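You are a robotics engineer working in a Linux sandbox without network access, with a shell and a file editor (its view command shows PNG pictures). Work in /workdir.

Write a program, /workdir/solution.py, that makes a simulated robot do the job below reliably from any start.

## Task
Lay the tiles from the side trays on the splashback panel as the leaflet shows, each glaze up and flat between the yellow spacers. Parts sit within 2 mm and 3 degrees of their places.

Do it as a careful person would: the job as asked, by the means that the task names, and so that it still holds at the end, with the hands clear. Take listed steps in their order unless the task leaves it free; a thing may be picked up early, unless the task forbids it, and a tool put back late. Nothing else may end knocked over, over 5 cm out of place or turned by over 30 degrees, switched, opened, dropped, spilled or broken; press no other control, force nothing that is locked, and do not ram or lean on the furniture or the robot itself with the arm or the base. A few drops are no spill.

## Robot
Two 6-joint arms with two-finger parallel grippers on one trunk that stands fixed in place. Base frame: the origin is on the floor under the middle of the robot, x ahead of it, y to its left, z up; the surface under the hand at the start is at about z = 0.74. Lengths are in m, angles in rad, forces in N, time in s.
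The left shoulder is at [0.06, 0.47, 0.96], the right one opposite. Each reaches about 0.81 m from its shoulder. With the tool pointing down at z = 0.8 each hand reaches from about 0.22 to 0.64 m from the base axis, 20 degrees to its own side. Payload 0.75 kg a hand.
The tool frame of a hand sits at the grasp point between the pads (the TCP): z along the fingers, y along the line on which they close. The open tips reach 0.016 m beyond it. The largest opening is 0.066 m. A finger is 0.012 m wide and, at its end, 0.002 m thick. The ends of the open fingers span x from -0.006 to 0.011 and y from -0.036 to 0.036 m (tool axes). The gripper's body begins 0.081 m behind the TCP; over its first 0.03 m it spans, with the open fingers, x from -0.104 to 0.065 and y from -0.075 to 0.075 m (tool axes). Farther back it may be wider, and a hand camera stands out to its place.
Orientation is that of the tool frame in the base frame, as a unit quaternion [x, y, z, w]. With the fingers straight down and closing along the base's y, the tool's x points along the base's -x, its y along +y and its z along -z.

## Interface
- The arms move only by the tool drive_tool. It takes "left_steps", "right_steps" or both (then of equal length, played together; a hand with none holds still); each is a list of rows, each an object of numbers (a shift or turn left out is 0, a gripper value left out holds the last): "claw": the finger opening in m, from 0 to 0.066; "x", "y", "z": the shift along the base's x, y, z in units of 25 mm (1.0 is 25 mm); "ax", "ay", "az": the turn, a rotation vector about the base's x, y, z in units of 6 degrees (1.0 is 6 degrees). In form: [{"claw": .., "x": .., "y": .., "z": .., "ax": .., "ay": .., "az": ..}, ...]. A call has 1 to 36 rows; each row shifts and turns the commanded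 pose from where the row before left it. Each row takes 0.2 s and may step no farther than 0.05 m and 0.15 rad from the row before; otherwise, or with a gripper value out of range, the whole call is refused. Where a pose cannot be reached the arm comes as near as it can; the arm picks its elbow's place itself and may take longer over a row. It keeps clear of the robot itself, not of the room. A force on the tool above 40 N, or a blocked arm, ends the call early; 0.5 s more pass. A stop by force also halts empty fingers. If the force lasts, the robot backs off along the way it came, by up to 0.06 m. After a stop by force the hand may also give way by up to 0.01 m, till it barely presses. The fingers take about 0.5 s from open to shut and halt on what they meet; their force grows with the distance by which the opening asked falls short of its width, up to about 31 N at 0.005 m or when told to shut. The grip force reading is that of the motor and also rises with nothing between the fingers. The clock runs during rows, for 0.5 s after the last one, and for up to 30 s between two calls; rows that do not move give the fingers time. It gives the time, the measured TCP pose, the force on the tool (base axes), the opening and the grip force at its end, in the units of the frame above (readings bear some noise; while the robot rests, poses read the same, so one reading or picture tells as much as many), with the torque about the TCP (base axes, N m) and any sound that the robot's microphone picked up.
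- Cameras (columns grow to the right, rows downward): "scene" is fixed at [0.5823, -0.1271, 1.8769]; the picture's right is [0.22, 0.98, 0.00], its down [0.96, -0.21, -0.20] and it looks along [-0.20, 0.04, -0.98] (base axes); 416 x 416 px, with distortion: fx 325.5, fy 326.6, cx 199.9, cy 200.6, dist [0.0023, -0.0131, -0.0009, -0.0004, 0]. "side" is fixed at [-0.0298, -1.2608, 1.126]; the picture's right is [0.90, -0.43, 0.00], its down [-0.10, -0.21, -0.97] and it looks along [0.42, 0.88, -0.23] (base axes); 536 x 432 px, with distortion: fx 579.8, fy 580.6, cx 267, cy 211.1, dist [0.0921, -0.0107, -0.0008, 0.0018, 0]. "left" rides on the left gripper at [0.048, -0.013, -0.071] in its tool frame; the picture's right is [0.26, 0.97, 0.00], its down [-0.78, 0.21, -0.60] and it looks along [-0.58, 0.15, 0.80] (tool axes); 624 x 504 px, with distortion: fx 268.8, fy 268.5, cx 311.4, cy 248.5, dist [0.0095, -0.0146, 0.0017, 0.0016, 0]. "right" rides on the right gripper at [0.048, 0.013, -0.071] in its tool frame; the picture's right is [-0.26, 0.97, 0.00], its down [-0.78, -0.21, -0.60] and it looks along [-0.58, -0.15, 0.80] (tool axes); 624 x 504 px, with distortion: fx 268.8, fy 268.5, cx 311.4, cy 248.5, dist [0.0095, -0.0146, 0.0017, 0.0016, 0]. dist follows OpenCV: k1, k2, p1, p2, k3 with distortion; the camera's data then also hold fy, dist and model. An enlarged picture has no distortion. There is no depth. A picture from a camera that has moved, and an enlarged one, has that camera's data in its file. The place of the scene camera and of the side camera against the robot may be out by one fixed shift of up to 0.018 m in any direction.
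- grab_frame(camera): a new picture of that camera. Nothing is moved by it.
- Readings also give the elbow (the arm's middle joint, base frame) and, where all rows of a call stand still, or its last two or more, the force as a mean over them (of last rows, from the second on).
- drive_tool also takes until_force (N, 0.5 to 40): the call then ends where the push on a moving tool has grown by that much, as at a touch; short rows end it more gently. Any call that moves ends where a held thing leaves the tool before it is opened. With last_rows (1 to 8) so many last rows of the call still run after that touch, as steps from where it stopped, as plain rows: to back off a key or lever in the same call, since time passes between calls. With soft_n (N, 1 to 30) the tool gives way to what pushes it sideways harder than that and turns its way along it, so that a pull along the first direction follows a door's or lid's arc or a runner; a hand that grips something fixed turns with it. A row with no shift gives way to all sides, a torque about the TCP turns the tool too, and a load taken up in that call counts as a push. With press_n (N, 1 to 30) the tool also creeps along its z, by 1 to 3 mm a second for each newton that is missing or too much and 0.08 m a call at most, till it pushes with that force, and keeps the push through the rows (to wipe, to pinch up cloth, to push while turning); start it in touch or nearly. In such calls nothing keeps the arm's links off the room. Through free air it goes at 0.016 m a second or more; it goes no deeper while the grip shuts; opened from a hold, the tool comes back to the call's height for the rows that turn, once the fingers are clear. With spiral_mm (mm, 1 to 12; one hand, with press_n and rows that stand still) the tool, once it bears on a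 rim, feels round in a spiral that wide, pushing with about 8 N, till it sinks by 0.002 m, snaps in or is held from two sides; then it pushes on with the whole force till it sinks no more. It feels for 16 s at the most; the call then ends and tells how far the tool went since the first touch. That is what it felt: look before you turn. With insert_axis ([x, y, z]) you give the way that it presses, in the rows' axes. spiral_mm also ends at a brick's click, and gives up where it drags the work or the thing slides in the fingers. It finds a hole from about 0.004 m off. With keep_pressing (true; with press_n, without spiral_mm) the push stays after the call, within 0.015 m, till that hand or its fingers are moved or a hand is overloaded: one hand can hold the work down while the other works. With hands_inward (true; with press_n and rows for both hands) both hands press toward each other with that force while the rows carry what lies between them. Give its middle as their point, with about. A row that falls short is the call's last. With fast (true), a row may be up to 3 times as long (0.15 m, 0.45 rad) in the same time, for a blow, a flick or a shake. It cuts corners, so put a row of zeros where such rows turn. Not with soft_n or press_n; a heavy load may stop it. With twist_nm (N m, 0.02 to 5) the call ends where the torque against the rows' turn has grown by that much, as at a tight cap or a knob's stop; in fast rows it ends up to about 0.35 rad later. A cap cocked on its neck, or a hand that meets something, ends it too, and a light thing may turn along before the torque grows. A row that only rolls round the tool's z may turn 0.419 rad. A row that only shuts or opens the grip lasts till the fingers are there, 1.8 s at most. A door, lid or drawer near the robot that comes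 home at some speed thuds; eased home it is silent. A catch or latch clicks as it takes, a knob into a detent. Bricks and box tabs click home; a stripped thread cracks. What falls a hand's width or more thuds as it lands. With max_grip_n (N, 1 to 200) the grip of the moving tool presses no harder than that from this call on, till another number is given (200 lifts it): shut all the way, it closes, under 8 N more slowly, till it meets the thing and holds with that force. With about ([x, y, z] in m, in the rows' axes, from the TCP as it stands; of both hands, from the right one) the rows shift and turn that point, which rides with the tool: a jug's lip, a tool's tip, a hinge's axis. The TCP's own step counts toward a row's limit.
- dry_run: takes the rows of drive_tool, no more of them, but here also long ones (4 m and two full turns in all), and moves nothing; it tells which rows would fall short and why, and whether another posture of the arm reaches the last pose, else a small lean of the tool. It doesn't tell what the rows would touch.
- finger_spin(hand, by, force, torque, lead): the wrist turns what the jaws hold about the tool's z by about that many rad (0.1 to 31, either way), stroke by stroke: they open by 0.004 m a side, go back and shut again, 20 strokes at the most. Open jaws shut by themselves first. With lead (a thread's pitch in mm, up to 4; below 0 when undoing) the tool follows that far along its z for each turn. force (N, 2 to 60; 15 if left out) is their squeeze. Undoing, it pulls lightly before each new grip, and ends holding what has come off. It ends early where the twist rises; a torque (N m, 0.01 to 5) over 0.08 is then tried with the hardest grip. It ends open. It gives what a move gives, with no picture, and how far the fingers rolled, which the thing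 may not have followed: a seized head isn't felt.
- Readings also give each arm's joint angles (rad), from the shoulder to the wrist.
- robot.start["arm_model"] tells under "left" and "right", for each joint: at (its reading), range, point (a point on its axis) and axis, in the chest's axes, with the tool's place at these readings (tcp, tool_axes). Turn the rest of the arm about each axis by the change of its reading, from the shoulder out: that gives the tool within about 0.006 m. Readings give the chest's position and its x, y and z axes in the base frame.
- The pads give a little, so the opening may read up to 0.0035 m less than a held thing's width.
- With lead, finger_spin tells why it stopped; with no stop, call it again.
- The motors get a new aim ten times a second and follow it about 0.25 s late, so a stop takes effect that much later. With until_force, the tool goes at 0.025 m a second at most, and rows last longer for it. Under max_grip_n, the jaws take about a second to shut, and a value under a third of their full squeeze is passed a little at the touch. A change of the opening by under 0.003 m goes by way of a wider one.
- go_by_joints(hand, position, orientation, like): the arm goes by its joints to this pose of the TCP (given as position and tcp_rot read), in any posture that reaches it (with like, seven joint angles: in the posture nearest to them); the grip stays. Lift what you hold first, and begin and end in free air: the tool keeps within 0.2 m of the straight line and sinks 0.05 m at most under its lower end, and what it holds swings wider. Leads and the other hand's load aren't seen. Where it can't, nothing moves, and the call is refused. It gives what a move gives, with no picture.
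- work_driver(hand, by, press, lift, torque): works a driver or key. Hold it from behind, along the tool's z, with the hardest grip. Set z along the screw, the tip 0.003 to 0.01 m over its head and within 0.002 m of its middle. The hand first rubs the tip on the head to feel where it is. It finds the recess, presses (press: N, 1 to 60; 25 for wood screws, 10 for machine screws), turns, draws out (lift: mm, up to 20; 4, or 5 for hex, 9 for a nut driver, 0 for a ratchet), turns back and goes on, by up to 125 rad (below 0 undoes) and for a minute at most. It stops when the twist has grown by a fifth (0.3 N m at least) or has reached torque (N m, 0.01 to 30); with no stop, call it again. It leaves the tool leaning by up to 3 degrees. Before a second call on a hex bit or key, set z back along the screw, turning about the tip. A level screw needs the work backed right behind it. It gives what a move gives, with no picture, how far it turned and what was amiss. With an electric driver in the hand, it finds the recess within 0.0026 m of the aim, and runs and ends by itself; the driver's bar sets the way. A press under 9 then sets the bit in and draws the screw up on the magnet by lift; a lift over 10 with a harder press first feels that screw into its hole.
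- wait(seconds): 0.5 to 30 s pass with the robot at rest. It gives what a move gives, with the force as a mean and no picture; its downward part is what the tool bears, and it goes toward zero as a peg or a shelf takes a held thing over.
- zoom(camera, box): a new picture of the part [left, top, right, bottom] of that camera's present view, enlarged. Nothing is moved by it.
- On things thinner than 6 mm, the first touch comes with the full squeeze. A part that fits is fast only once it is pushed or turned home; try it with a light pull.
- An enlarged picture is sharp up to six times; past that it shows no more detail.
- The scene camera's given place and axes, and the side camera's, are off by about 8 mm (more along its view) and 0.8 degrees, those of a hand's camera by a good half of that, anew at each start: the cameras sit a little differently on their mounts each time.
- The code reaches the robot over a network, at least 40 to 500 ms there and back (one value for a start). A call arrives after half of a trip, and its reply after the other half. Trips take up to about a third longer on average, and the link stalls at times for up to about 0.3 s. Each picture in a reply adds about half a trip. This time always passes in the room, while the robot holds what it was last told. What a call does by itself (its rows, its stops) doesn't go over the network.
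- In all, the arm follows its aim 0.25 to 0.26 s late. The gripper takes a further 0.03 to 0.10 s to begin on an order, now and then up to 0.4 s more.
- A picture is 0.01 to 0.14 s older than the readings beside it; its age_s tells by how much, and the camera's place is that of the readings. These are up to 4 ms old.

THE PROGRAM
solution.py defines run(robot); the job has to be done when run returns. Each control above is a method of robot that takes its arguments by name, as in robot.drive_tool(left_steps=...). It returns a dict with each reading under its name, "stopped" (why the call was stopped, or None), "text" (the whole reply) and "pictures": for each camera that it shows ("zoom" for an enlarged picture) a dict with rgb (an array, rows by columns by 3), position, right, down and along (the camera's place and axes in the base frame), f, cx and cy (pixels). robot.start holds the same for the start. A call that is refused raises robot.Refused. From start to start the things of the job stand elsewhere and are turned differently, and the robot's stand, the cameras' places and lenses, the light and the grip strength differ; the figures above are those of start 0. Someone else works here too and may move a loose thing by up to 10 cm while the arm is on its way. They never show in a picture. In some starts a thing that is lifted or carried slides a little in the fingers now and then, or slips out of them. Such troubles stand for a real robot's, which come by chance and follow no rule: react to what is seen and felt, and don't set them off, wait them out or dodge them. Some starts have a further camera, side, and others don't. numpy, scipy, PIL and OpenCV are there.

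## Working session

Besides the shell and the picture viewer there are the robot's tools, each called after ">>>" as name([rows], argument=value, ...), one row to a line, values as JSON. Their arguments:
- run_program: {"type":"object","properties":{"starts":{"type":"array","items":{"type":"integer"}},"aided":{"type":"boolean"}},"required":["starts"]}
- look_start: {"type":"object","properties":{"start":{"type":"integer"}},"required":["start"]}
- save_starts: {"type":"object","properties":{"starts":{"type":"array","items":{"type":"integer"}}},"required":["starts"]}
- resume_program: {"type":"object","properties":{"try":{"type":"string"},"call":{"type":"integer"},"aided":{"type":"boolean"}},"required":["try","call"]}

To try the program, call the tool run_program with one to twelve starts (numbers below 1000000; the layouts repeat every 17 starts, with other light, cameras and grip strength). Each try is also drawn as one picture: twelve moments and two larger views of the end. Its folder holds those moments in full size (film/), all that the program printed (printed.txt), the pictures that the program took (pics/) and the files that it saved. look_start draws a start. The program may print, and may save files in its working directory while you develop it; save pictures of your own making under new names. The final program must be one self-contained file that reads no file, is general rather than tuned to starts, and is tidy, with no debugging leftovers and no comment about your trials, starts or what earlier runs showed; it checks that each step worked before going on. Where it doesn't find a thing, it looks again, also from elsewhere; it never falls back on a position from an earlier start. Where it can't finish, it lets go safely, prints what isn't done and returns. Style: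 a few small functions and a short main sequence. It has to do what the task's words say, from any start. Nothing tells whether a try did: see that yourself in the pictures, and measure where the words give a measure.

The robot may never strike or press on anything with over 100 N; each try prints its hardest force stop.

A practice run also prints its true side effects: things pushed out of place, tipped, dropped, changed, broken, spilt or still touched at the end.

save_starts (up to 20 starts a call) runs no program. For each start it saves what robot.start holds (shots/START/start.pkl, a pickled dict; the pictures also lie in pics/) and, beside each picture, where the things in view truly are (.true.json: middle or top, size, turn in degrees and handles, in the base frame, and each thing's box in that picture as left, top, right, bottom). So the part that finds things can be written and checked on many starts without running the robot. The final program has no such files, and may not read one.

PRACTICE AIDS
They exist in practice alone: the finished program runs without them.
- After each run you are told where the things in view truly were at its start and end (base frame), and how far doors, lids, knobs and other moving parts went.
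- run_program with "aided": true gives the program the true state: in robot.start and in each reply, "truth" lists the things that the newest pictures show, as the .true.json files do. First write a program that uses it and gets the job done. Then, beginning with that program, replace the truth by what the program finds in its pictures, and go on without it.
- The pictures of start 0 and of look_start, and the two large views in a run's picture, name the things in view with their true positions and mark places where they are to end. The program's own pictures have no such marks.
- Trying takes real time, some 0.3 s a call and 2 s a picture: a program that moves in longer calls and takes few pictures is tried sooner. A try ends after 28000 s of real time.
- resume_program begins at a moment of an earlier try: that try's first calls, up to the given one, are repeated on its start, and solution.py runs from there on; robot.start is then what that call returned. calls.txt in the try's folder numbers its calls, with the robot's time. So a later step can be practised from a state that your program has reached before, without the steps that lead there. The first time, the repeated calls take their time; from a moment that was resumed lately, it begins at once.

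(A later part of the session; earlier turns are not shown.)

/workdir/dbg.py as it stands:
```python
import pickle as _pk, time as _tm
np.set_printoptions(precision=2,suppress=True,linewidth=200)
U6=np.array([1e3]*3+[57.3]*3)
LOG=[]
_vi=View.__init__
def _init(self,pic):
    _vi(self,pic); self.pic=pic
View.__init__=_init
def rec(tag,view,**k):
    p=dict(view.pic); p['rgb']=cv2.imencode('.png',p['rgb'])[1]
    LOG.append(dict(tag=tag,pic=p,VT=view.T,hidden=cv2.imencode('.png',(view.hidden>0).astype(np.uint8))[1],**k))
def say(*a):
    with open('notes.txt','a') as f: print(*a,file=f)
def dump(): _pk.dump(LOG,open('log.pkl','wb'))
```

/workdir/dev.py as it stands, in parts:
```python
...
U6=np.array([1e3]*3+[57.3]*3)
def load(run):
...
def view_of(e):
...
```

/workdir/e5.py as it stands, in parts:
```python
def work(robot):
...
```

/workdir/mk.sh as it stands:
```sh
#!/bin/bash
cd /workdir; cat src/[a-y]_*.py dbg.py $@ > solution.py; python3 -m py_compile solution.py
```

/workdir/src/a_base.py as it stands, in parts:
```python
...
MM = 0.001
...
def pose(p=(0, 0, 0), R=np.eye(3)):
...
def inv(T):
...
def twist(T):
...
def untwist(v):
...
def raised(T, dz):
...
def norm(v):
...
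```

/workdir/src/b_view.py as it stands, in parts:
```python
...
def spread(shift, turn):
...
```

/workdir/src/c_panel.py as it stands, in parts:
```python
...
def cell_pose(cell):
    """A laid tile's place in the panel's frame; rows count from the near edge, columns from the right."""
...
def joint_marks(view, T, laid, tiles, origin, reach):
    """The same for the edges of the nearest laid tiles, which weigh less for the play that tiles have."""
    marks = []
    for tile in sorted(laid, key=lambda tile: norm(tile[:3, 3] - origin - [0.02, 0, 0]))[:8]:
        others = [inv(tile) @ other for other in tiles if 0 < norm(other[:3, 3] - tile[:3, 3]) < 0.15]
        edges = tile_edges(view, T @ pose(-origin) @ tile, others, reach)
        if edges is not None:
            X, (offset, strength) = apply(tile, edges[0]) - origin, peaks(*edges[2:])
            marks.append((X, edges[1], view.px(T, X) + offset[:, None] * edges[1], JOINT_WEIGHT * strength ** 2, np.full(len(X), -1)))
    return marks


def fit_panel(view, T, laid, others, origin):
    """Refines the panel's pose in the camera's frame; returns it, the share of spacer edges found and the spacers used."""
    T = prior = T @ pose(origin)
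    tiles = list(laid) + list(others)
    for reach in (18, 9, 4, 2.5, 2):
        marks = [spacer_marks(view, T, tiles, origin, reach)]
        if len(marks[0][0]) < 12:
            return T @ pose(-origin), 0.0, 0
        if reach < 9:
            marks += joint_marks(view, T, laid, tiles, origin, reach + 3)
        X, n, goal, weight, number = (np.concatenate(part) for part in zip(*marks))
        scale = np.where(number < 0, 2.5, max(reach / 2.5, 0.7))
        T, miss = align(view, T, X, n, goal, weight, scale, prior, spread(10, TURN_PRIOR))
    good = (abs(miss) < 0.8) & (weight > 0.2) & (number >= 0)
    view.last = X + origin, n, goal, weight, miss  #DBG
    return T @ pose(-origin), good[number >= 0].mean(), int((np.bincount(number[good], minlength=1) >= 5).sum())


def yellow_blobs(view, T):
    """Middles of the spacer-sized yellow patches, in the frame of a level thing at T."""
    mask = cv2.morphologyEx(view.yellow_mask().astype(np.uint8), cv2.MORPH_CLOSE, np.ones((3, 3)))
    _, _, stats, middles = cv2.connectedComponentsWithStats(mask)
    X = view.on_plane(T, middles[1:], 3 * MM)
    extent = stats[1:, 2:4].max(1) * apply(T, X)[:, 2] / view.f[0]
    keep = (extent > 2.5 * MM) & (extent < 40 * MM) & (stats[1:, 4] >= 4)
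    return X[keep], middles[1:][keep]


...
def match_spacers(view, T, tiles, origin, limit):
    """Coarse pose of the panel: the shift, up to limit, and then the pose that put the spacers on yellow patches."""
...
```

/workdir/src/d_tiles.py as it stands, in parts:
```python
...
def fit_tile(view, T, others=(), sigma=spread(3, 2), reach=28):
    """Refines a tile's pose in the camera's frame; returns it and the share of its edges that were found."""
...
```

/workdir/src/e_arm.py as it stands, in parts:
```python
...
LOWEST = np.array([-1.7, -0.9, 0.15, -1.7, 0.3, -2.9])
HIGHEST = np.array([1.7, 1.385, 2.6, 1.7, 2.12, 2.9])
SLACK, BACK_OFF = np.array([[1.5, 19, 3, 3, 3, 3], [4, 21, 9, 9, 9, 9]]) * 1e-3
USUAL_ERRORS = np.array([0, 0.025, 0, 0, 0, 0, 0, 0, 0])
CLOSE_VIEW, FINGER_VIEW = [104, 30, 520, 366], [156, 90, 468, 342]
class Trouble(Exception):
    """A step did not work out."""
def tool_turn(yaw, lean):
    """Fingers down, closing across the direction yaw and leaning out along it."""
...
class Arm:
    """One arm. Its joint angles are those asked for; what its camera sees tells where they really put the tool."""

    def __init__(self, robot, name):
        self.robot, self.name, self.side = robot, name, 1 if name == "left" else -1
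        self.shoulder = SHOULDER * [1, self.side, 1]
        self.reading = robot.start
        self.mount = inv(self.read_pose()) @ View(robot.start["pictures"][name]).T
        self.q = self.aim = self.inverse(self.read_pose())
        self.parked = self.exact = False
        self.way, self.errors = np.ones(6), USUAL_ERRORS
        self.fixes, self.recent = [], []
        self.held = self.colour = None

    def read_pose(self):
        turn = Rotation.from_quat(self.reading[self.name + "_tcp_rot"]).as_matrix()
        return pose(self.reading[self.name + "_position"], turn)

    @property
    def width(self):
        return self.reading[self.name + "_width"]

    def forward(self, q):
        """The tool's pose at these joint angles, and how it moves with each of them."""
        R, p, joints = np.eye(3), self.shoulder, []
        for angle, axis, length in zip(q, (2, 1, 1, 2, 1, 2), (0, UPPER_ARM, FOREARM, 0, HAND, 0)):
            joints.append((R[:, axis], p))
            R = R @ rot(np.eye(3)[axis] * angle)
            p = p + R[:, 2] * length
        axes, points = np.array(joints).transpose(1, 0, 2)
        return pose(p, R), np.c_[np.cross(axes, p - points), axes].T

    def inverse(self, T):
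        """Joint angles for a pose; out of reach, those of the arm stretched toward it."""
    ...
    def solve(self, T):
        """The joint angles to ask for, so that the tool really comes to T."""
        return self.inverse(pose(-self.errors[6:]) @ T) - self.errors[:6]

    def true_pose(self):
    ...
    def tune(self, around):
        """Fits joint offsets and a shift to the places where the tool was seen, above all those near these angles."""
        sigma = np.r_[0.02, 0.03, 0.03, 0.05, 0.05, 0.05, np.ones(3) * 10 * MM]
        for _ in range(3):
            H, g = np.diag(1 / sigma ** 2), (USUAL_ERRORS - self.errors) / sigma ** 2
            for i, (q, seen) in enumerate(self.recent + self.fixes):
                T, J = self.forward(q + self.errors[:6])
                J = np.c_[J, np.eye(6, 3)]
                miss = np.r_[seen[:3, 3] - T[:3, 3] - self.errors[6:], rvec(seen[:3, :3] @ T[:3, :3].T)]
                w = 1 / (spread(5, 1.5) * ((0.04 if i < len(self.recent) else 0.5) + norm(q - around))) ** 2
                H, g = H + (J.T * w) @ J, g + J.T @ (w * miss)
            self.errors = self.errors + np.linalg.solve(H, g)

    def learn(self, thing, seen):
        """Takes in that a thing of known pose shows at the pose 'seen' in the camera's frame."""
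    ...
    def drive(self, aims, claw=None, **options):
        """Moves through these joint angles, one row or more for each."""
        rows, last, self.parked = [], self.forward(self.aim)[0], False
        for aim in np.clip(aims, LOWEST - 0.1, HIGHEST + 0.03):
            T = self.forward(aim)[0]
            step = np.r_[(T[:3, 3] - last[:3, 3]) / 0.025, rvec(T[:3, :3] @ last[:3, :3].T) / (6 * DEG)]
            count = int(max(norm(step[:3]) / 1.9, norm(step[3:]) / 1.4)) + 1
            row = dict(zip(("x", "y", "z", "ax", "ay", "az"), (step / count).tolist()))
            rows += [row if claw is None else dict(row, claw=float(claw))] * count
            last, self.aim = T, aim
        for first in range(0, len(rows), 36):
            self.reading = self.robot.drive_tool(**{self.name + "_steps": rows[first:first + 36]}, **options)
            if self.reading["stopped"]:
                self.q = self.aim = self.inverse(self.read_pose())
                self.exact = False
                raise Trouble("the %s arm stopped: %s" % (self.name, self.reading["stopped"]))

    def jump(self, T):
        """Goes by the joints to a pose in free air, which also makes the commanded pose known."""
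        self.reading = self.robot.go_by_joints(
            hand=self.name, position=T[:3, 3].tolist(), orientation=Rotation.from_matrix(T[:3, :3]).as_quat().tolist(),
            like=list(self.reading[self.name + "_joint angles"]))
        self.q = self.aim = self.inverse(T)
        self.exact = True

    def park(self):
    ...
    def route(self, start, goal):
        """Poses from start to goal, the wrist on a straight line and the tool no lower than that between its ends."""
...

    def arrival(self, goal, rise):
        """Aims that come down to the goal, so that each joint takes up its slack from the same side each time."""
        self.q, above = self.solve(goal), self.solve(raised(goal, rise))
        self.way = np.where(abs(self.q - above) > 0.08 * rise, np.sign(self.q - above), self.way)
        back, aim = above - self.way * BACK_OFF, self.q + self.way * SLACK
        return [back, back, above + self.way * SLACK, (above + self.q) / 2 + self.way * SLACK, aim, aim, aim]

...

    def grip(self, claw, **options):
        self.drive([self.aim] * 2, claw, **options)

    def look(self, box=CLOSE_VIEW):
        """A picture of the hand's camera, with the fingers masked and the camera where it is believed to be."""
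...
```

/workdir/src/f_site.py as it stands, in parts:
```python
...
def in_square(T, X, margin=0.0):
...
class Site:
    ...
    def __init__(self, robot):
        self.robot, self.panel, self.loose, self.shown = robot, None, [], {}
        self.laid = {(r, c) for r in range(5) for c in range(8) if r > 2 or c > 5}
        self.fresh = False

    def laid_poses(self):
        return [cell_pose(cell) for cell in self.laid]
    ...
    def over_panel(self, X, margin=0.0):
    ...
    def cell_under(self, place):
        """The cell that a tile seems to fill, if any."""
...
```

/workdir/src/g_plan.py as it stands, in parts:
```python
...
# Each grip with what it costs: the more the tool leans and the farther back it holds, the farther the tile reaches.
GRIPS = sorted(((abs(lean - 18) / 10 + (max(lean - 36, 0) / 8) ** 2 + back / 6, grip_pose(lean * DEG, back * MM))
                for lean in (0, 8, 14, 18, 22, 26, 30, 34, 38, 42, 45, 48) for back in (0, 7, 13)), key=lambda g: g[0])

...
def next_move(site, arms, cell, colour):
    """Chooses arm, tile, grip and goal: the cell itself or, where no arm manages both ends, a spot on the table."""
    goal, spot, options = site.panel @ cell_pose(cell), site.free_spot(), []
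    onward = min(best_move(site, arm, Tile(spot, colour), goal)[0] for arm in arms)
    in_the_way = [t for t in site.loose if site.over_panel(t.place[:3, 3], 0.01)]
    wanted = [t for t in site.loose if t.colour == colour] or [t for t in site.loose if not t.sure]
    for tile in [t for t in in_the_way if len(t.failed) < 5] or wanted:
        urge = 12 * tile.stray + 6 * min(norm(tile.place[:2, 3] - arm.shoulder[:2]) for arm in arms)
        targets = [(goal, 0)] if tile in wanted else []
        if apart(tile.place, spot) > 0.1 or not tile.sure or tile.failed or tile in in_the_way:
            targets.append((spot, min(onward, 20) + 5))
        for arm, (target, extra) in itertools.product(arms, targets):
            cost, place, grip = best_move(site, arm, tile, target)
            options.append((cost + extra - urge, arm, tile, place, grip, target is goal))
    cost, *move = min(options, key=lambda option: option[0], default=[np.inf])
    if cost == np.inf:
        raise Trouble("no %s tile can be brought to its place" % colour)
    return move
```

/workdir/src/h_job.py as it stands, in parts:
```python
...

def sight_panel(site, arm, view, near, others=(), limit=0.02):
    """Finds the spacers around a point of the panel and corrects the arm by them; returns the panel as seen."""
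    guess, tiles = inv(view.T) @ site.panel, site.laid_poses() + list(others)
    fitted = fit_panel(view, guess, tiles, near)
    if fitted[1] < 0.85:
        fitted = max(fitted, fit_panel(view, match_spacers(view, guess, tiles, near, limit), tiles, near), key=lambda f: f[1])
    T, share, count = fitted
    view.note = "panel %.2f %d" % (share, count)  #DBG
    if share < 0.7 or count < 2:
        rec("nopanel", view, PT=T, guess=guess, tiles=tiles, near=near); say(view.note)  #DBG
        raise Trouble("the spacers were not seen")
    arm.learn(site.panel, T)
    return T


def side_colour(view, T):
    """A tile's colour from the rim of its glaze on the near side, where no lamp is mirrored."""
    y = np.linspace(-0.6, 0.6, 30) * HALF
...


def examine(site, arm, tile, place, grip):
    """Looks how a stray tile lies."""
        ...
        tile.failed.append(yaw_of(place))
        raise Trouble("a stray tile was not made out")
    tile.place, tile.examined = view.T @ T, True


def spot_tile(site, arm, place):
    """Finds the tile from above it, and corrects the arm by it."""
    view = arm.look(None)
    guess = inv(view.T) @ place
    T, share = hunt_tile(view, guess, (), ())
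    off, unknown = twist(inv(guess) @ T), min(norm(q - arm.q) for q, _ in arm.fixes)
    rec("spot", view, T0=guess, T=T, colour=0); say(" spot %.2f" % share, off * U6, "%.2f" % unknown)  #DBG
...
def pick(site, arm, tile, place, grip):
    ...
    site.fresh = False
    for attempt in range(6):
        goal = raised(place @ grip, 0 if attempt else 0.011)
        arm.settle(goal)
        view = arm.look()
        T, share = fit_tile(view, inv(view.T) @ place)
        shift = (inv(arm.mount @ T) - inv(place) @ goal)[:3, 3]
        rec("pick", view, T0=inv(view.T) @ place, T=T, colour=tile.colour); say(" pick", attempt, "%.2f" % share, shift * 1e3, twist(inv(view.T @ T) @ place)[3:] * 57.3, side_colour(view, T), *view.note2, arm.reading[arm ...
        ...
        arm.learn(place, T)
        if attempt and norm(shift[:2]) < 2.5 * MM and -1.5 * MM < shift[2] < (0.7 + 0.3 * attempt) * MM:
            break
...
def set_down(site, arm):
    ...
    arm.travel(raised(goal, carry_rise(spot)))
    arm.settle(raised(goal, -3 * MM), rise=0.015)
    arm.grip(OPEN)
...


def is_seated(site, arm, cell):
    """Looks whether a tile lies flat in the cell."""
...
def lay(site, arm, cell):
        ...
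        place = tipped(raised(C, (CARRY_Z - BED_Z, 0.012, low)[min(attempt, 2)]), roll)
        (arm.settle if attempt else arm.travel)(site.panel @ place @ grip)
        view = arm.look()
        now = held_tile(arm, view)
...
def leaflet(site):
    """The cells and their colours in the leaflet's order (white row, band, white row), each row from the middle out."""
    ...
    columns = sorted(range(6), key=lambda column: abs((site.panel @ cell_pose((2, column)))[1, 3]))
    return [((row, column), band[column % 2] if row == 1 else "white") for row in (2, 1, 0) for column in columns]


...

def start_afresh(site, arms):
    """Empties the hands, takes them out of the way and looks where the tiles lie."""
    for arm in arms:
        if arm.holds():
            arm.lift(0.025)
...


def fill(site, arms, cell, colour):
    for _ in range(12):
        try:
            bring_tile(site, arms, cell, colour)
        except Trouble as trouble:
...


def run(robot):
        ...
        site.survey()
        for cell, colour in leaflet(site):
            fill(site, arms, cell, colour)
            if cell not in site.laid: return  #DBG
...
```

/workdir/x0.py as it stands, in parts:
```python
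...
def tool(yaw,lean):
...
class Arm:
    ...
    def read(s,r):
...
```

```bash
cd /workdir && python3 - <<'E'
p='src/c_panel.py'; s=open(p).read()
s=s.replace("JOINT_WEIGHT * strength ** 2, np.full(len(X), -1)))","strength ** 2 / 4, np.full(len(X), -1)))").replace("spread(10, TURN_PRIOR)","spread(10, 1.2)")
a=s.index("    good = (abs(miss) < 0.8) & (weight > 0.2) & (number"); b=s.index("def yellow_blobs")
s=s[:a]+'''    spacers, joints = (abs(miss) < 1.2) & (weight > 0.2), (abs(miss) < 3) & (weight > 0.02)
    shares = [spacers[number >= 0].mean()] + ([joints[number < 0].mean()] if (number < 0).sum() > 60 else [])
    view.shares = np.array(shares + [(number >= 0).sum()])  #DBG
    return T @ pose(-origin), np.mean(shares)


'''+s[b:]
s=s.replace("return T @ pose(-origin), 0.0, 0","return T @ pose(-origin), 0.0").replace("returns it, the share of spacer edges found and the spacers used.","returns it and the share of edges that were found.")
open(p,'w').write(s)

p='src/e_arm.py'; s=open(p).read()
s=s.replace("HIGHEST = np.array([1.7, 1.385, 2.6, 1.7, 2.12, 2.9])","HIGHEST = np.array([1.7, 1.408, 2.6, 1.7, 2.15, 2.9])")
s=s.replace("USUAL_ERRORS = np.array([0, 0.025, 0, 0, 0, 0, 0, 0, 0])","SAG = np.array([0, 0.024, 0, 0, 0, 0])")
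s=s.replace('"""One arm. Its joint angles are those asked for; what its camera sees tells where they really put the tool."""','"""One arm. Its joints come to rest short of their aims, and its camera tells where they really put the tool."""')
s=s.replace("self.q = self.aim = self.inverse(self.read_pose())\n        self.parked","self.aim = self.q\n        self.parked")
s=s.replace("self.way, self.errors = np.ones(6), USUAL_ERRORS","self.way, self.lags, self.errors = np.ones(6), [SAG], np.zeros(9)")
s=s.replace('''    @property
    def width''','''    @property
    def q(self):
        return self.inverse(self.read_pose())

    @property
    def width''')
s=s.replace('"""The joint angles to ask for, so that the tool really comes to T."""','"""The joint angles that will be read when the tool really is at T."""')
s=s.replace("(USUAL_ERRORS - self.errors) / sigma ** 2","-self.errors / sigma ** 2")
s=s.replace("HIGHEST + 0.03)","HIGHEST + 0.008)")
s=s.replace('''                self.q = self.aim = self.inverse(self.read_pose())
                self.exact = False
''','''                self.aim, self.exact = self.q, False
''')
s=s.replace('''        self.q = self.aim = self.inverse(T)
        self.exact = True
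''','''        self.aim, self.exact = self.inverse(T), True
''')
a=s.index("    def arrival"); b=s.index("    def grip(")
s=s[:a]+'''    def aim_at(self, q, way):
        """What to ask for so that the joints, moving that way, come to rest at q."""
        return q - np.mean(self.lags, 0) + way * SLACK

    def descend(self, goal, rise, lead=(), claw=None):
        """Comes down to the goal so that each joint takes up its slack from the same side each time; returns the miss."""
        q, above = self.solve(goal), self.solve(raised(goal, rise))
        self.way = np.where(abs(q - above) > 0.08 * rise, np.sign(q - above), self.way)
        back = self.aim_at(above, 0) - self.way * BACK_OFF
        down = [self.aim_at(above + t * (q - above), self.way) for t in (0, 0.5, 1, 1, 1)]
        self.drive([*lead, back, back, *down], claw)
        LAGS.append((self.name, len(lead), q, self.way, self.aim, self.q, rise, self.width, self.reading[self.name + "_force"]))  #DBG
        self.lags.append(np.clip(self.q - self.aim + self.way * SLACK, SAG - 0.02, SAG + 0.02))
        return (self.true_pose() - goal)[:3, 3]

    def settle(self, goal, tries=1, rise=7 * MM):
        """Comes down to the goal, and does so again while the joints stick short of it or slide past it."""
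        for _ in range(tries):
            if abs(self.descend(goal, rise)).max() < 1.3 * MM:
                return

    def travel(self, goal, claw=None):
        """Goes across to a pose above the work."""
        hub = pose((0.42, 0.32 * self.side, 0.9), tool_turn(0, 0))
        above = raised(goal, 5 * MM)
        path = self.route(self.true_pose(), above)
        if min(map(self.room, path[:-1] or path)) < -0.03:
            path = self.route(self.true_pose(), hub) + self.route(hub, above)
        start = [self.solve(T) for T in path]
        for fix in self.recent[-1:]:
            self.fixes = [old for old in self.fixes if norm(old[0] - fix[0]) > 0.2] + [fix]
        self.recent, self.lags = [], [SAG]
        self.tune(self.solve(goal))
        change = self.solve(above) - start[-1]
        lead = [self.aim_at(q + change * (i + 1) / len(start), -np.eye(6)[1]) for i, q in enumerate(start)]
        self.descend(goal, 5 * MM, lead, claw)

    def lift(self, height):
        """Goes straight up."""
        path = [self.solve(raised(self.true_pose(), z)) for z in (0, min(height, 8 * MM), min(height, 20 * MM), height)]
        way = np.where(abs(path[-1] - path[0]) > 0.08 * height, np.sign(path[-1] - path[0]), self.way)
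        self.drive([self.aim_at(q, way) for q in path])

'''+s[b:]
open(p,'w').write(s)

p='dbg.py'; s=open(p).read()
s=s.replace("LOG=[]","LOG=[]; LAGS=[]").replace("def dump(): _pk.dump(LOG,open('log.pkl','wb'))","def dump(): _pk.dump(LOG,open('log.pkl','wb')); _pk.dump(LAGS,open('lags.pkl','wb'))")
open(p,'w').write(s)

p='src/g_plan.py'; s=open(p).read()
s=s.replace("+ back / 6, grip_pose","+ abs(back) / 6, grip_pose").replace("for back in (0, 7, 13))","for back in (0, 7, 13, -13))")
s=s.replace('''    for tile in [t for t in in_the_way if len(t.failed) < 5] or wanted:
''','''    blockers = [t for t in in_the_way if in_square(goal, t.place[:3, 3], 0.03)]
    for tile in blockers or [t for t in in_the_way if len(t.failed) < 5] or wanted:
''')
open(p,'w').write(s)

p='src/h_job.py'; s=open(p).read()
a=s.index("def sight_panel"); b=s.index("def side_colour")
s=s[:a]+'''def sight_panel(site, arm, view, near, others=(), limit=0.02):
    """Finds the spacers and joints around a point of the panel and corrects the arm by them; returns the panel as seen."""
    guess, laid = inv(view.T) @ site.panel, site.laid_poses()
    fitted = fit_panel(view, guess, laid, others, near)
    if fitted[1] < 0.85:
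        guess = match_spacers(view, guess, laid + list(others), near, limit)
        fitted = max(fitted, fit_panel(view, guess, laid, others, near), key=lambda f: f[1])
    T, share = fitted
    view.note = "panel %.2f %s" % (share, getattr(view, "shares", 0))  #DBG
    if share < 0.65:
        rec("nopanel", view, PT=T, guess=inv(view.T) @ site.panel, tiles=laid + list(others), near=near); say(view.note)  #DBG
        raise Trouble("the spacers were not seen")
    arm.learn(site.panel, T)
    return T


'''+s[b:]
s=s.replace('''        raise Trouble("a stray tile was not made out")
    tile.place, tile.examined = view.T @ T, True
''','''        raise Trouble("a stray tile was not made out")
    if site.over_panel(place[:3, 3]):
        view.T = site.panel @ inv(sight_panel(site, arm, view, (inv(site.panel) @ place)[:3, 3], [inv(site.panel) @ view.T @ T]))
    tile.place, tile.examined = view.T @ T, True
    say("  on panel", twist(inv(site.panel) @ tile.place) * U6)  #DBG
    cell = site.cell_under(tile.place)
    if cell and side_colour(view, T) == site.colours[cell] and is_seated(site, arm, cell):
        site.loose.remove(tile)
        site.laid.add(cell)
''')
s=s.replace('''        arm.settle(goal)
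        view = arm.look()
        T, share = fit_tile(view, inv(view.T) @ place)
''','''        arm.settle(goal, 4 if attempt else 1)
        view = arm.look()
        T, share = fit_tile(view, inv(view.T) @ place, sigma=spread(2, 1.2), reach=18)
''')
s=s.replace("for attempt in range(6):\n        goal = raised(place @ grip, 0 if","for attempt in range(4):\n        goal = raised(place @ grip, 0 if")
s=s.replace("-1.5 * MM < shift[2] < (0.7 + 0.3 * attempt) * MM:","abs(shift[2]) < (1 + 0.5 * attempt) * MM:")
s=s.replace('''        (arm.settle if attempt else arm.travel)(site.panel @ place @ grip)
''','''        goal = site.panel @ place @ grip
        arm.settle(goal, min(attempt, 2)) if attempt else arm.travel(goal)
''')
s=s.replace("arm.settle(raised(goal, -3 * MM), rise=0.015)","arm.settle(raised(goal, -2 * MM), rise=0.015)")
s=s.replace('''    return [((row, column), band[column % 2] if row == 1 else "white") for row in (2, 1, 0) for column in columns]''','''    return {(row, column): band[column % 2] if row == 1 else "white" for row in (2, 1, 0) for column in columns}''')
s=s.replace('''        for cell, colour in leaflet(site):
''','''        site.colours = leaflet(site)
        for cell, colour in site.colours.items():
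''')
s=s.replace("if cell and side_colour(view, T) == site.colours[cell] and","if side_colour(view, T) == site.colours.get(cell) and")
s=s.replace("    for _ in range(12):\n        try:\n            bring_tile","    for _ in range(14):\n        if cell in site.laid:\n            return\n        try:\n            bring_tile").replace('''                start_afresh(site, arms)
        if cell in site.laid:
            return
''','''                start_afresh(site, arms)
''')
open(p,'w').write(s)
p='src/f_site.py'; s=open(p).read()
s=s.replace("self.fresh = False\n\n    def laid_poses","self.colours, self.fresh = {}, False\n\n    def laid_poses")
open(p,'w').write(s)
E
cat > t2.py <<'E'
from dev import *
import dev,re
out={}
for r in (0,4,9,13):
    run='runs/012_start%d'%r; L=load(run)
    p=np.array(re.findall(r'-?\d+\.?\d*',open(run+'/notes.txt').readline()),float)/U6; P=untwist(p)
    for i,e in enumerate(L):
        if e['tag']=='lay':
            v=view_of(e); C=cell_pose(e['cell']); G=inv(v.T)@P
            T,sh=fit_panel(v,G,e['laid'],[inv(G)@e['H']],C[:3,3])
            d=twist(inv(inv(e['T']@C)@e['H'])@inv(T@C)@e['H'])*U6
            out.setdefault('ok',[]).append([sh,*v.shares,*d])
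            if sh<.85 or abs(d).max()>1: print(r,i,e['cell'],'%.2f'%sh,v.shares,d)
            if i%5==0:
                T,sh=fit_panel(v,G@pose((.012,.013,0)),e['laid'],[inv(G)@e['H']],C[:3,3]); d=twist(inv(inv(e['T']@C)@e['H'])@inv(T@C)@e['H'])*U6
                if abs(d).max()>2: out.setdefault('bad',[]).append([sh])
        if e['tag']=='nopanel':
            v=view_of(e); T,sh=fit_panel(v,e['guess'],e['tiles'][:-1],e['tiles'][-1:],e['near']); print('nopanel',r,sh,v.shares)
for k,a in out.items():
    a=np.array(a); print(k,len(a),a.mean(0),a.std(0),a.min(0),a.max(0),sep='\n')
E
python3 t2.py
```

```text
0 8 (2, 4) 0.11 [  0.03   0.2  156.  ] [ 5.15  8.75  3.33  0.42 -0.99  0.58]
0 53 (2, 5) 0.93 [ 0.95  0.9  59.  ] [ 0.67 -0.18 -1.01  0.18  0.66  0.06]
0 110 (1, 5) 0.92 [ 0.91  0.93 57.  ] [-0.39  0.37  1.12 -0.52  0.45 -0.23]
nopanel 0 0.09975236864771748 [ 0.09  0.11 43.  ]
4 26 (2, 2) 0.85 [  1.     0.69 132.  ] [-0.03  0.01  0.05  0.04 -0.02  0.03]
nopanel 4 0.7825358198207146 [ 0.78  0.79 77.  ]
4 85 (1, 3) 0.18 [  0.12   0.24 188.  ] [ 0.15 -0.19  1.36  0.9  -0.14  0.27]
4 156 (1, 0) 0.44 [  0.39   0.49 106.  ] [-3.7   0.11  0.09 -0.03  0.02  0.09]
9 65 (2, 0) 0.93 [ 1.    0.86 93.  ] [ 0.46  0.75 -0.75 -2.69  0.46 -1.4 ]
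9 66 (2, 0) 0.71 [ 0.91  0.5  93.  ] [-0.09  0.01  0.12  1.06  0.36  0.56]
9 83 (1, 3) 0.08 [  0.06   0.1  149.  ] [ 3.08 -3.84  6.89 -0.82 -0.42 -0.54]
9 106 (1, 2) 0.52 [  0.47   0.56 136.  ] [-1.63  0.74 -0.41 -0.45  0.2   1.08]
13 22 (2, 4) 0.82 [  0.96   0.68 113.  ] [ 0.01  0.   -0.03  0.02  0.02  0.01]
13 23 (2, 4) 0.85 [  0.97   0.72 110.  ] [ 0.01  0.   -0.02  0.02  0.    0.01]
13 24 (2, 4) 0.85 [  0.97   0.72 109.  ] [ 0.01  0.01 -0.04  0.01  0.04  0.  ]
13 34 (2, 2) 0.84 [  0.99   0.68 102.  ] [-0.03  0.05  0.18  0.37 -0.25  0.19]
ok
205
[  0.91   0.97   0.85 121.99   0.01   0.03   0.07  -0.02  -0.03   0.  ]
[ 0.11  0.12  0.12 31.91  0.51  0.67  0.56  0.25  0.18  0.15]
[ 0.08  0.03  0.1  54.   -3.7  -3.84 -1.01 -2.69 -0.99 -1.4 ]
[  1.     1.     1.   219.     5.15   8.75   6.89   1.06   0.67   1.08]
bad
36
[0.14]
[0.09]
[0.01]
[0.33]
```

```bash
cd /workdir && ./mk.sh
```

```text
(no output)
```

>>> run_program(starts=[0,13,1,2,3,5])

```text
start 0: the program ran to its end; ended at 918 s after 513 calls; force stops 0; side effects: none; picture: runs/013_start0/film.png
truly, at the start (base frame, m): small black tile middle [0.517, 0.326, 0.749], turned -76.0 degrees; small black tile middle [0.446, 0.31, 0.749], turned -77.0 degrees; small black tile middle [0.376, 0.293, 0.749], turned -77.0 degrees; small blue tile middle [0.5, 0.395, 0.749], turned -80.0 degrees; small blue tile middle [0.43, 0.379, 0.749], turned -78.0 degrees; small blue tile middle [0.361, 0.363, 0.749], turned -76.0 degrees; small white tile middle [0.621, -0.478, 0.749], turned -77.0 degrees; small white tile middle [0.55, -0.495, 0.749], turned -77.0 degrees; small white tile middle [0.482, -0.512, 0.749], turned -79.0 degrees; small white tile middle [0.411, -0.528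, 0.749], turned -79.0 degrees; small white tile middle [0.603, -0.408, 0.749], turned -74.0 degrees; small white tile middle [0.532, -0.425, 0.749], turned -77.0 degrees; small white tile middle [0.465, -0.442, 0.749], turned -75.0 degrees; small white tile middle [0.395, -0.459, 0.749], turned -78.0 degrees; small white tile middle [0.586, -0.34, 0.749], turned -76.0 degrees; small white tile middle [0.517, -0.357, 0.749], turned -75.0 degrees
truly, at the end (base frame, m): small black tile middle [0.496, 0.015, 0.766], turned -90.0 degrees; small black tile middle [0.366, -0.069, 0.745], turned -91.0 degrees; small black tile middle [0.358, 0.026, 0.745], turned -90.0 degrees; small blue tile middle [0.495, -0.036, 0.766], turned -90.0 degrees; small blue tile middle [0.495, 0.067, 0.766], turned -90.0 degrees; small blue tile middle [0.361, 0.363, 0.749], turned -76.0 degrees; small white tile middle [0.547, 0.015, 0.766], turned 0.0 degrees; small white tile middle [0.547, -0.087, 0.766], turned -90.0 degrees; small white tile middle [0.482, -0.512, 0.749], turned -79.0 degrees; small white tile middle [0.411, -0.528, 0.749], turned -79.0 degrees; small white tile middle [0.547, -0.035, 0.766], turned -90.0 degrees; small white tile middle [0.547, -0.138, 0.766], turned -90.0 degrees; small white tile middle [0.465, -0.442, 0.749], turned -75.0 degrees; small white tile middle [0.395, -0.459, 0.749], turned -78.0 degrees; small white tile middle [0.547, 0.067, 0.766], turned -90.0 degrees; small white tile middle [0.547, -0.191, 0.766], turned -90.0 degrees
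(1, 2) a tile did not go between the spacers
(1, 2) the fingers did not get down beside a tile
(1, 2) the fingers did not get down beside a tile
(1, 2) a tile did not go between the spacers
(1, 2) a stray tile was not made out
(1, 2) the fingers did not get down beside a tile
(1, 2) the fingers did not get down beside a tile
laid 9

start 13: the program ran to its end; ended at 1251 s after 764 calls; force stops 0; side effects: none; picture: runs/013_start13/film.png
truly, at the start (base frame, m): small black tile middle [0.577, 0.309, 0.749], turned -95.0 degrees; small black tile middle [0.505, 0.317, 0.749], turned -96.0 degrees; small black tile middle [0.433, 0.324, 0.749], turned -96.0 degrees; small blue tile middle [0.584, 0.38, 0.749], turned -99.0 degrees; small blue tile middle [0.512, 0.388, 0.749], turned -97.0 degrees; small blue tile middle [0.442, 0.395, 0.749], turned -95.0 degrees; small white tile middle [0.598, -0.468, 0.749], turned 149.0 degrees; small white tile middle [0.519, -0.476, 0.749], turned -76.0 degrees; small white tile middle [0.451, -0.495, 0.749], turned -77.0 degrees; small white tile middle [0.381, -0.513, 0.749], turned -78.0 degrees; small white tile middle [0.57, -0.388, 0.749], turned -72.0 degrees; small white tile middle [0.5, -0.407, 0.749], turned -76.0 degrees; small white tile middle [0.432, -0.425, 0.749], turned -73.0 degrees; small white tile middle [0.363, -0.444, 0.749], turned -77.0 degrees; small white tile middle [0.552, -0.321, 0.749], turned -74.0 degrees; small white tile middle [0.482, -0.339, 0.749], turned -74.0 degrees
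truly, at the end (base frame, m): small black tile middle [0.495, 0.015, 0.766], turned -90.0 degrees; small black tile middle [0.495, -0.191, 0.766], turned -90.0 degrees; small black tile middle [0.495, -0.087, 0.766], turned 180.0 degrees; small blue tile middle [0.495, -0.035, 0.766], turned -180.0 degrees; small blue tile middle [0.495, 0.067, 0.766], turned -90.0 degrees; small blue tile middle [0.496, -0.138, 0.766], turned 180.0 degrees; small white tile middle [0.547, -0.035, 0.766], turned -180.0 degrees; small white tile middle [0.547, 0.067, 0.766], turned -90.0 degrees; small white tile middle [0.444, -0.035, 0.766], turned -90.0 degrees; small white tile middle [0.444, 0.068, 0.766], turned 0.0 degrees; small white tile middle [0.547, 0.015, 0.766], turned 0.0 degrees; small white tile middle [0.547, -0.138, 0.766], turned -90.0 degrees; small white tile middle [0.444, 0.016, 0.766], turned 1.0 degrees; small white tile middle [0.444, -0.191, 0.766], turned 0.0 degrees; small white tile middle [0.547, -0.087, 0.766], turned -90.0 degrees; small white tile middle [0.546, -0.191, 0.766], turned -90.0 degrees
(2, 1) a tile was lost from sight
(1, 3) a tile cannot be laid as it is held
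(1, 4) the left arm stopped: stopped in row 4 (left hand): the held thing lef
(1, 2) a tile did not go between the spacers
(1, 2) a tile did not go between the spacers
(1, 2) a tile slipped out of the fingers
(1, 2) a tile does not lie flat
(1, 2) the fingers closed on nothing
(1, 0) a tile has another colour than it seemed
(0, 4) the right arm stopped: stopped in row 4 (right hand): the held thing l
laid 18

start 1: the program ran to its end; ended at 905 s after 523 calls; force stops 1, the hardest at 40 N; side effects: none; picture: runs/013_start1/film.png
truly, at the start (base frame, m): small black tile middle [0.489, 0.292, 0.749], turned -96.0 degrees; small black tile middle [0.417, 0.301, 0.749], turned -97.0 degrees; small black tile middle [0.346, 0.31, 0.749], turned -98.0 degrees; small blue tile middle [0.498, 0.362, 0.749], turned -100.0 degrees; small blue tile middle [0.426, 0.372, 0.749], turned -98.0 degrees; small blue tile middle [0.356, 0.381, 0.749], turned -97.0 degrees; small white tile middle [0.668, -0.528, 0.749], turned -10.0 degrees; small white tile middle [0.602, -0.51, 0.749], turned -100.0 degrees; small white tile middle [0.533, -0.5, 0.749], turned -101.0 degrees; small white tile middle [0.461, -0.488, 0.749], turned -102.0 degrees; small white tile middle [0.684, -0.451, 0.749], turned -96.0 degrees; small white tile middle [0.613, -0.44, 0.749], turned -100.0 degrees; small white tile middle [0.544, -0.428, 0.749], turned -97.0 degrees; small white tile middle [0.473, -0.417, 0.749], turned -101.0 degrees; small white tile middle [0.695, -0.382, 0.749], turned -98.0 degrees; small white tile middle [0.625, -0.37, 0.749], turned -98.0 degrees
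truly, at the end (base frame, m): small black tile middle [0.496, 0.016, 0.766], turned -90.0 degrees; small black tile middle [0.496, -0.087, 0.766], turned -90.0 degrees; small black tile middle [0.495, -0.191, 0.766], turned -180.0 degrees; small blue tile middle [0.495, 0.067, 0.766], turned -90.0 degrees; small blue tile middle [0.496, -0.035, 0.766], turned -180.0 degrees; small blue tile middle [0.496, -0.138, 0.766], turned -180.0 degrees; small white tile middle [0.547, -0.035, 0.766], turned 0.0 degrees; small white tile middle [0.547, -0.19, 0.766], turned -90.0 degrees; small white tile middle [0.444, -0.035, 0.766], turned -90.0 degrees; small white tile middle [0.444, -0.19, 0.766], turned -90.0 degrees; small white tile middle [0.547, 0.067, 0.766], turned -90.0 degrees; small white tile middle [0.547, -0.138, 0.766], turned -90.0 degrees; small white tile middle [0.444, 0.068, 0.766], turned -90.0 degrees; small white tile middle [0.444, -0.138, 0.766], turned -90.0 degrees; small white tile middle [0.547, 0.016, 0.766], turned -90.0 degrees; small white tile middle [0.547, -0.087, 0.766], turned -90.0 degrees
(1, 3) the left arm stopped: stopped in row 3 (left hand): the force on the t
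laid 18

start 2: the program ran to its end; ended at 1439 s after 788 calls; force stops 0; side effects: none; picture: runs/013_start2/film.png
truly, at the start (base frame, m): small black tile middle [0.54, 0.361, 0.749], turned -103.0 degrees; small black tile middle [0.469, 0.379, 0.749], turned -104.0 degrees; small black tile middle [0.399, 0.397, 0.749], turned -105.0 degrees; small blue tile middle [0.556, 0.43, 0.749], turned -107.0 degrees; small blue tile middle [0.487, 0.448, 0.749], turned -105.0 degrees; small blue tile middle [0.418, 0.465, 0.749], turned -103.0 degrees; small white tile middle [0.675, -0.423, 0.749], turned -74.0 degrees; small white tile middle [0.605, -0.444, 0.749], turned -74.0 degrees; small white tile middle [0.538, -0.465, 0.749], turned -76.0 degrees; small white tile middle [0.468, -0.485, 0.749], turned -76.0 degrees; small white tile middle [0.653, -0.355, 0.749], turned -71.0 degrees; small white tile middle [0.584, -0.376, 0.749], turned -74.0 degrees; small white tile middle [0.517, -0.396, 0.749], turned -72.0 degrees; small white tile middle [0.448, -0.416, 0.749], turned -75.0 degrees; small white tile middle [0.633, -0.288, 0.749], turned -73.0 degrees; small white tile middle [0.568, -0.294, 0.749], turned 25.0 degrees
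truly, at the end (base frame, m): small black tile middle [0.495, -0.037, 0.766], turned -180.0 degrees; small black tile middle [0.495, 0.065, 0.766], turned -90.0 degrees; small black tile middle [0.495, -0.141, 0.766], turned 180.0 degrees; small blue tile middle [0.496, 0.014, 0.766], turned -90.0 degrees; small blue tile middle [0.496, -0.088, 0.766], turned -90.0 degrees; small blue tile middle [0.495, 0.117, 0.766], turned -90.0 degrees; small white tile middle [0.547, 0.014, 0.766], turned -90.0 degrees; small white tile middle [0.547, -0.088, 0.766], turned -90.0 degrees; small white tile middle [0.444, 0.014, 0.766], turned -90.0 degrees; small white tile middle [0.451, -0.218, 0.745], turned -86.0 degrees; small white tile middle [0.547, -0.037, 0.766], turned -90.0 degrees; small white tile middle [0.547, 0.117, 0.766], turned -90.0 degrees; small white tile middle [0.444, -0.037, 0.766], turned -90.0 degrees; small white tile middle [0.444, -0.089, 0.766], turned -90.0 degrees; small white tile middle [0.547, 0.065, 0.766], turned -90.0 degrees; small white tile middle [0.547, -0.141, 0.766], turned 0.0 degrees
(2, 3) a tile has another colour than it seemed
(1, 2) a tile cannot be laid as it is held
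(0, 4) a tile did not go between the spacers
(0, 4) the left arm stopped: stopped in row 4 (left hand): the held thing lef
(0, 4) the left arm stopped: stopped in row 7 (left hand): the held thing lef
(0, 1) the right arm stopped: stopped in row 11 (right hand): the held thing 
(0, 1) the fingers did not get down beside a tile
(0, 1) a tile has another colour than it seemed
(0, 5) the left arm stopped: stopped in row 7 (left hand): the held thing lef
(0, 0) no white tile can be brought to its place
(0, 0) no white tile can be brought to its place
(0, 0) no white tile can be brought to its place
(0, 0) no white tile can be brought to its place
(0, 0) no white tile can be brought to its place
(0, 0) no white tile can be brought to its place
(0, 0) no white tile can be brought to its place
(0, 0) no white tile can be brought to its place
(0, 0) no white tile can be brought to its place
(0, 0) no white tile can be brought to its place
(0, 0) no white tile can be brought to its place
(0, 0) no white tile can be brought to its place
(0, 0) no white tile can be brought to its place
(0, 0) no white tile can be brought to its place
laid 17

start 3: the program ran to its end; ended at 965 s after 588 calls; force stops 0; side effects: none; picture: runs/013_start3/film.png
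truly, at the start (base frame, m): small black tile middle [0.576, 0.302, 0.749], turned -88.0 degrees; small black tile middle [0.504, 0.3, 0.749], turned -89.0 degrees; small black tile middle [0.431, 0.299, 0.749], turned -89.0 degrees; small blue tile middle [0.574, 0.373, 0.749], turned -92.0 degrees; small blue tile middle [0.502, 0.372, 0.749], turned -90.0 degrees; small blue tile middle [0.431, 0.37, 0.749], turned -88.0 degrees; small white tile middle [0.553, -0.533, 0.749], turned -109.0 degrees; small white tile middle [0.484, -0.51, 0.749], turned -109.0 degrees; small white tile middle [0.417, -0.488, 0.749], turned -111.0 degrees; small white tile middle [0.348, -0.465, 0.749], turned -111.0 degrees; small white tile middle [0.574, -0.464, 0.749], turned -106.0 degrees; small white tile middle [0.506, -0.442, 0.749], turned -109.0 degrees; small white tile middle [0.439, -0.419, 0.749], turned -107.0 degrees; small white tile middle [0.371, -0.397, 0.749], turned -110.0 degrees; small white tile middle [0.613, -0.391, 0.749], turned 81.0 degrees; small white tile middle [0.529, -0.375, 0.749], turned -107.0 degrees
truly, at the end (base frame, m): small black tile middle [0.495, 0.016, 0.766], turned -90.0 degrees; small black tile middle [0.496, -0.087, 0.766], turned -90.0 degrees; small black tile middle [0.495, -0.191, 0.766], turned -90.0 degrees; small blue tile middle [0.495, 0.068, 0.766], turned -90.0 degrees; small blue tile middle [0.496, -0.035, 0.766], turned -180.0 degrees; small blue tile middle [0.496, -0.138, 0.766], turned -90.0 degrees; small white tile middle [0.547, -0.035, 0.766], turned -90.0 degrees; small white tile middle [0.547, -0.191, 0.766], turned -90.0 degrees; small white tile middle [0.444, -0.087, 0.766], turned 180.0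 degrees; small white tile middle [0.444, -0.191, 0.766], turned 180.0 degrees; small white tile middle [0.547, 0.067, 0.766], turned -90.0 degrees; small white tile middle [0.547, -0.138, 0.766], turned -90.0 degrees; small white tile middle [0.444, -0.035, 0.766], turned -90.0 degrees; small white tile middle [0.444, -0.139, 0.766], turned 180.0 degrees; small white tile middle [0.547, 0.016, 0.766], turned 0.0 degrees; small white tile middle [0.547, -0.087, 0.766], turned -180.0 degrees
(2, 4) the right arm stopped: stopped in row 1 (right hand): the held thing l
(2, 4) the fingers did not get down beside a tile
(2, 2) a tile is not where it was
(1, 2) a tile does not lie flat
(1, 2) the fingers closed on nothing
(1, 1) the left arm stopped: stopped in row 13 (left hand): the held thing le
laid 18

start 5: the program ran to its end; ended at 1914 s after 914 calls; force stops 1, the hardest at 40 N; side effects: none; picture: runs/013_start5/film.png
truly, at the start (base frame, m): small black tile middle [0.613, 0.326, 0.749], turned -75.0 degrees; small black tile middle [0.541, 0.295, 0.749], turned 89.0 degrees; small black tile middle [0.472, 0.292, 0.749], turned -77.0 degrees; small blue tile middle [0.596, 0.395, 0.749], turned -79.0 degrees; small blue tile middle [0.526, 0.379, 0.749], turned -77.0 degrees; small blue tile middle [0.441, 0.365, 0.749], turned -100.0 degrees; small white tile middle [0.713, -0.47, 0.749], turned -83.0 degrees; small white tile middle [0.641, -0.48, 0.749], turned -83.0 degrees; small white tile middle [0.571, -0.491, 0.749], turned -84.0 degrees; small white tile middle [0.499, -0.5, 0.749], turned -85.0 degrees; small white tile middle [0.702, -0.399, 0.749], turned -79.0 degrees; small white tile middle [0.63, -0.41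, 0.749], turned -83.0 degrees; small white tile middle [0.561, -0.419, 0.749], turned -80.0 degrees; small white tile middle [0.49, -0.429, 0.749], turned -84.0 degrees; small white tile middle [0.692, -0.33, 0.749], turned -81.0 degrees; small white tile middle [0.621, -0.34, 0.749], turned -81.0 degrees
truly, at the end (base frame, m): small black tile middle [0.495, 0.016, 0.766], turned -90.0 degrees; small black tile middle [0.495, -0.087, 0.766], turned 90.0 degrees; small black tile middle [0.495, -0.191, 0.766], turned -90.0 degrees; small blue tile middle [0.495, 0.068, 0.766], turned -90.0 degrees; small blue tile middle [0.495, -0.035, 0.766], turned -90.0 degrees; small blue tile middle [0.496, -0.138, 0.766], turned -90.0 degrees; small white tile middle [0.547, 0.016, 0.766], turned -90.0 degrees; small white tile middle [0.547, 0.068, 0.766], turned -90.0 degrees; small white tile middle [0.547, -0.191, 0.766], turned -90.0 degrees; small white tile middle [0.444, -0.035, 0.766], turned -90.0 degrees; small white tile middle [0.547, -0.035, 0.766], turned -90.0 degrees; small white tile middle [0.547, -0.088, 0.766], turned -90.0 degrees; small white tile middle [0.444, 0.068, 0.766], turned 0.0 degrees; small white tile middle [0.444, -0.139, 0.766], turned -90.0 degrees; small white tile middle [0.696, -0.329, 0.749], turned -82.0 degrees; small white tile middle [0.547, -0.138, 0.766], turned -90.0 degrees
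(2, 4) the right arm stopped: stopped in row 3 (right hand): the force on the
(2, 5) a tile was lost from sight
(2, 2) the fingers did not get down beside a tile
(0, 0) the fingers did not get down beside a tile
(0, 0) the fingers did not get down beside a tile
(0, 0) the fingers did not get down beside a tile
(0, 0) the fingers did not get down beside a tile
(0, 0) the fingers did not get down beside a tile
(0, 0) the fingers did not get down beside a tile
(0, 0) the fingers did not get down beside a tile
(0, 0) the fingers did not get down beside a tile
(0, 0) the fingers did not get down beside a tile
(0, 0) the fingers did not get down beside a tile
(0, 0) the fingers did not get down beside a tile
(0, 0) the fingers did not get down beside a tile
(0, 0) the fingers did not get down beside a tile
(0, 0) the fingers did not get down beside a tile
laid 17
```

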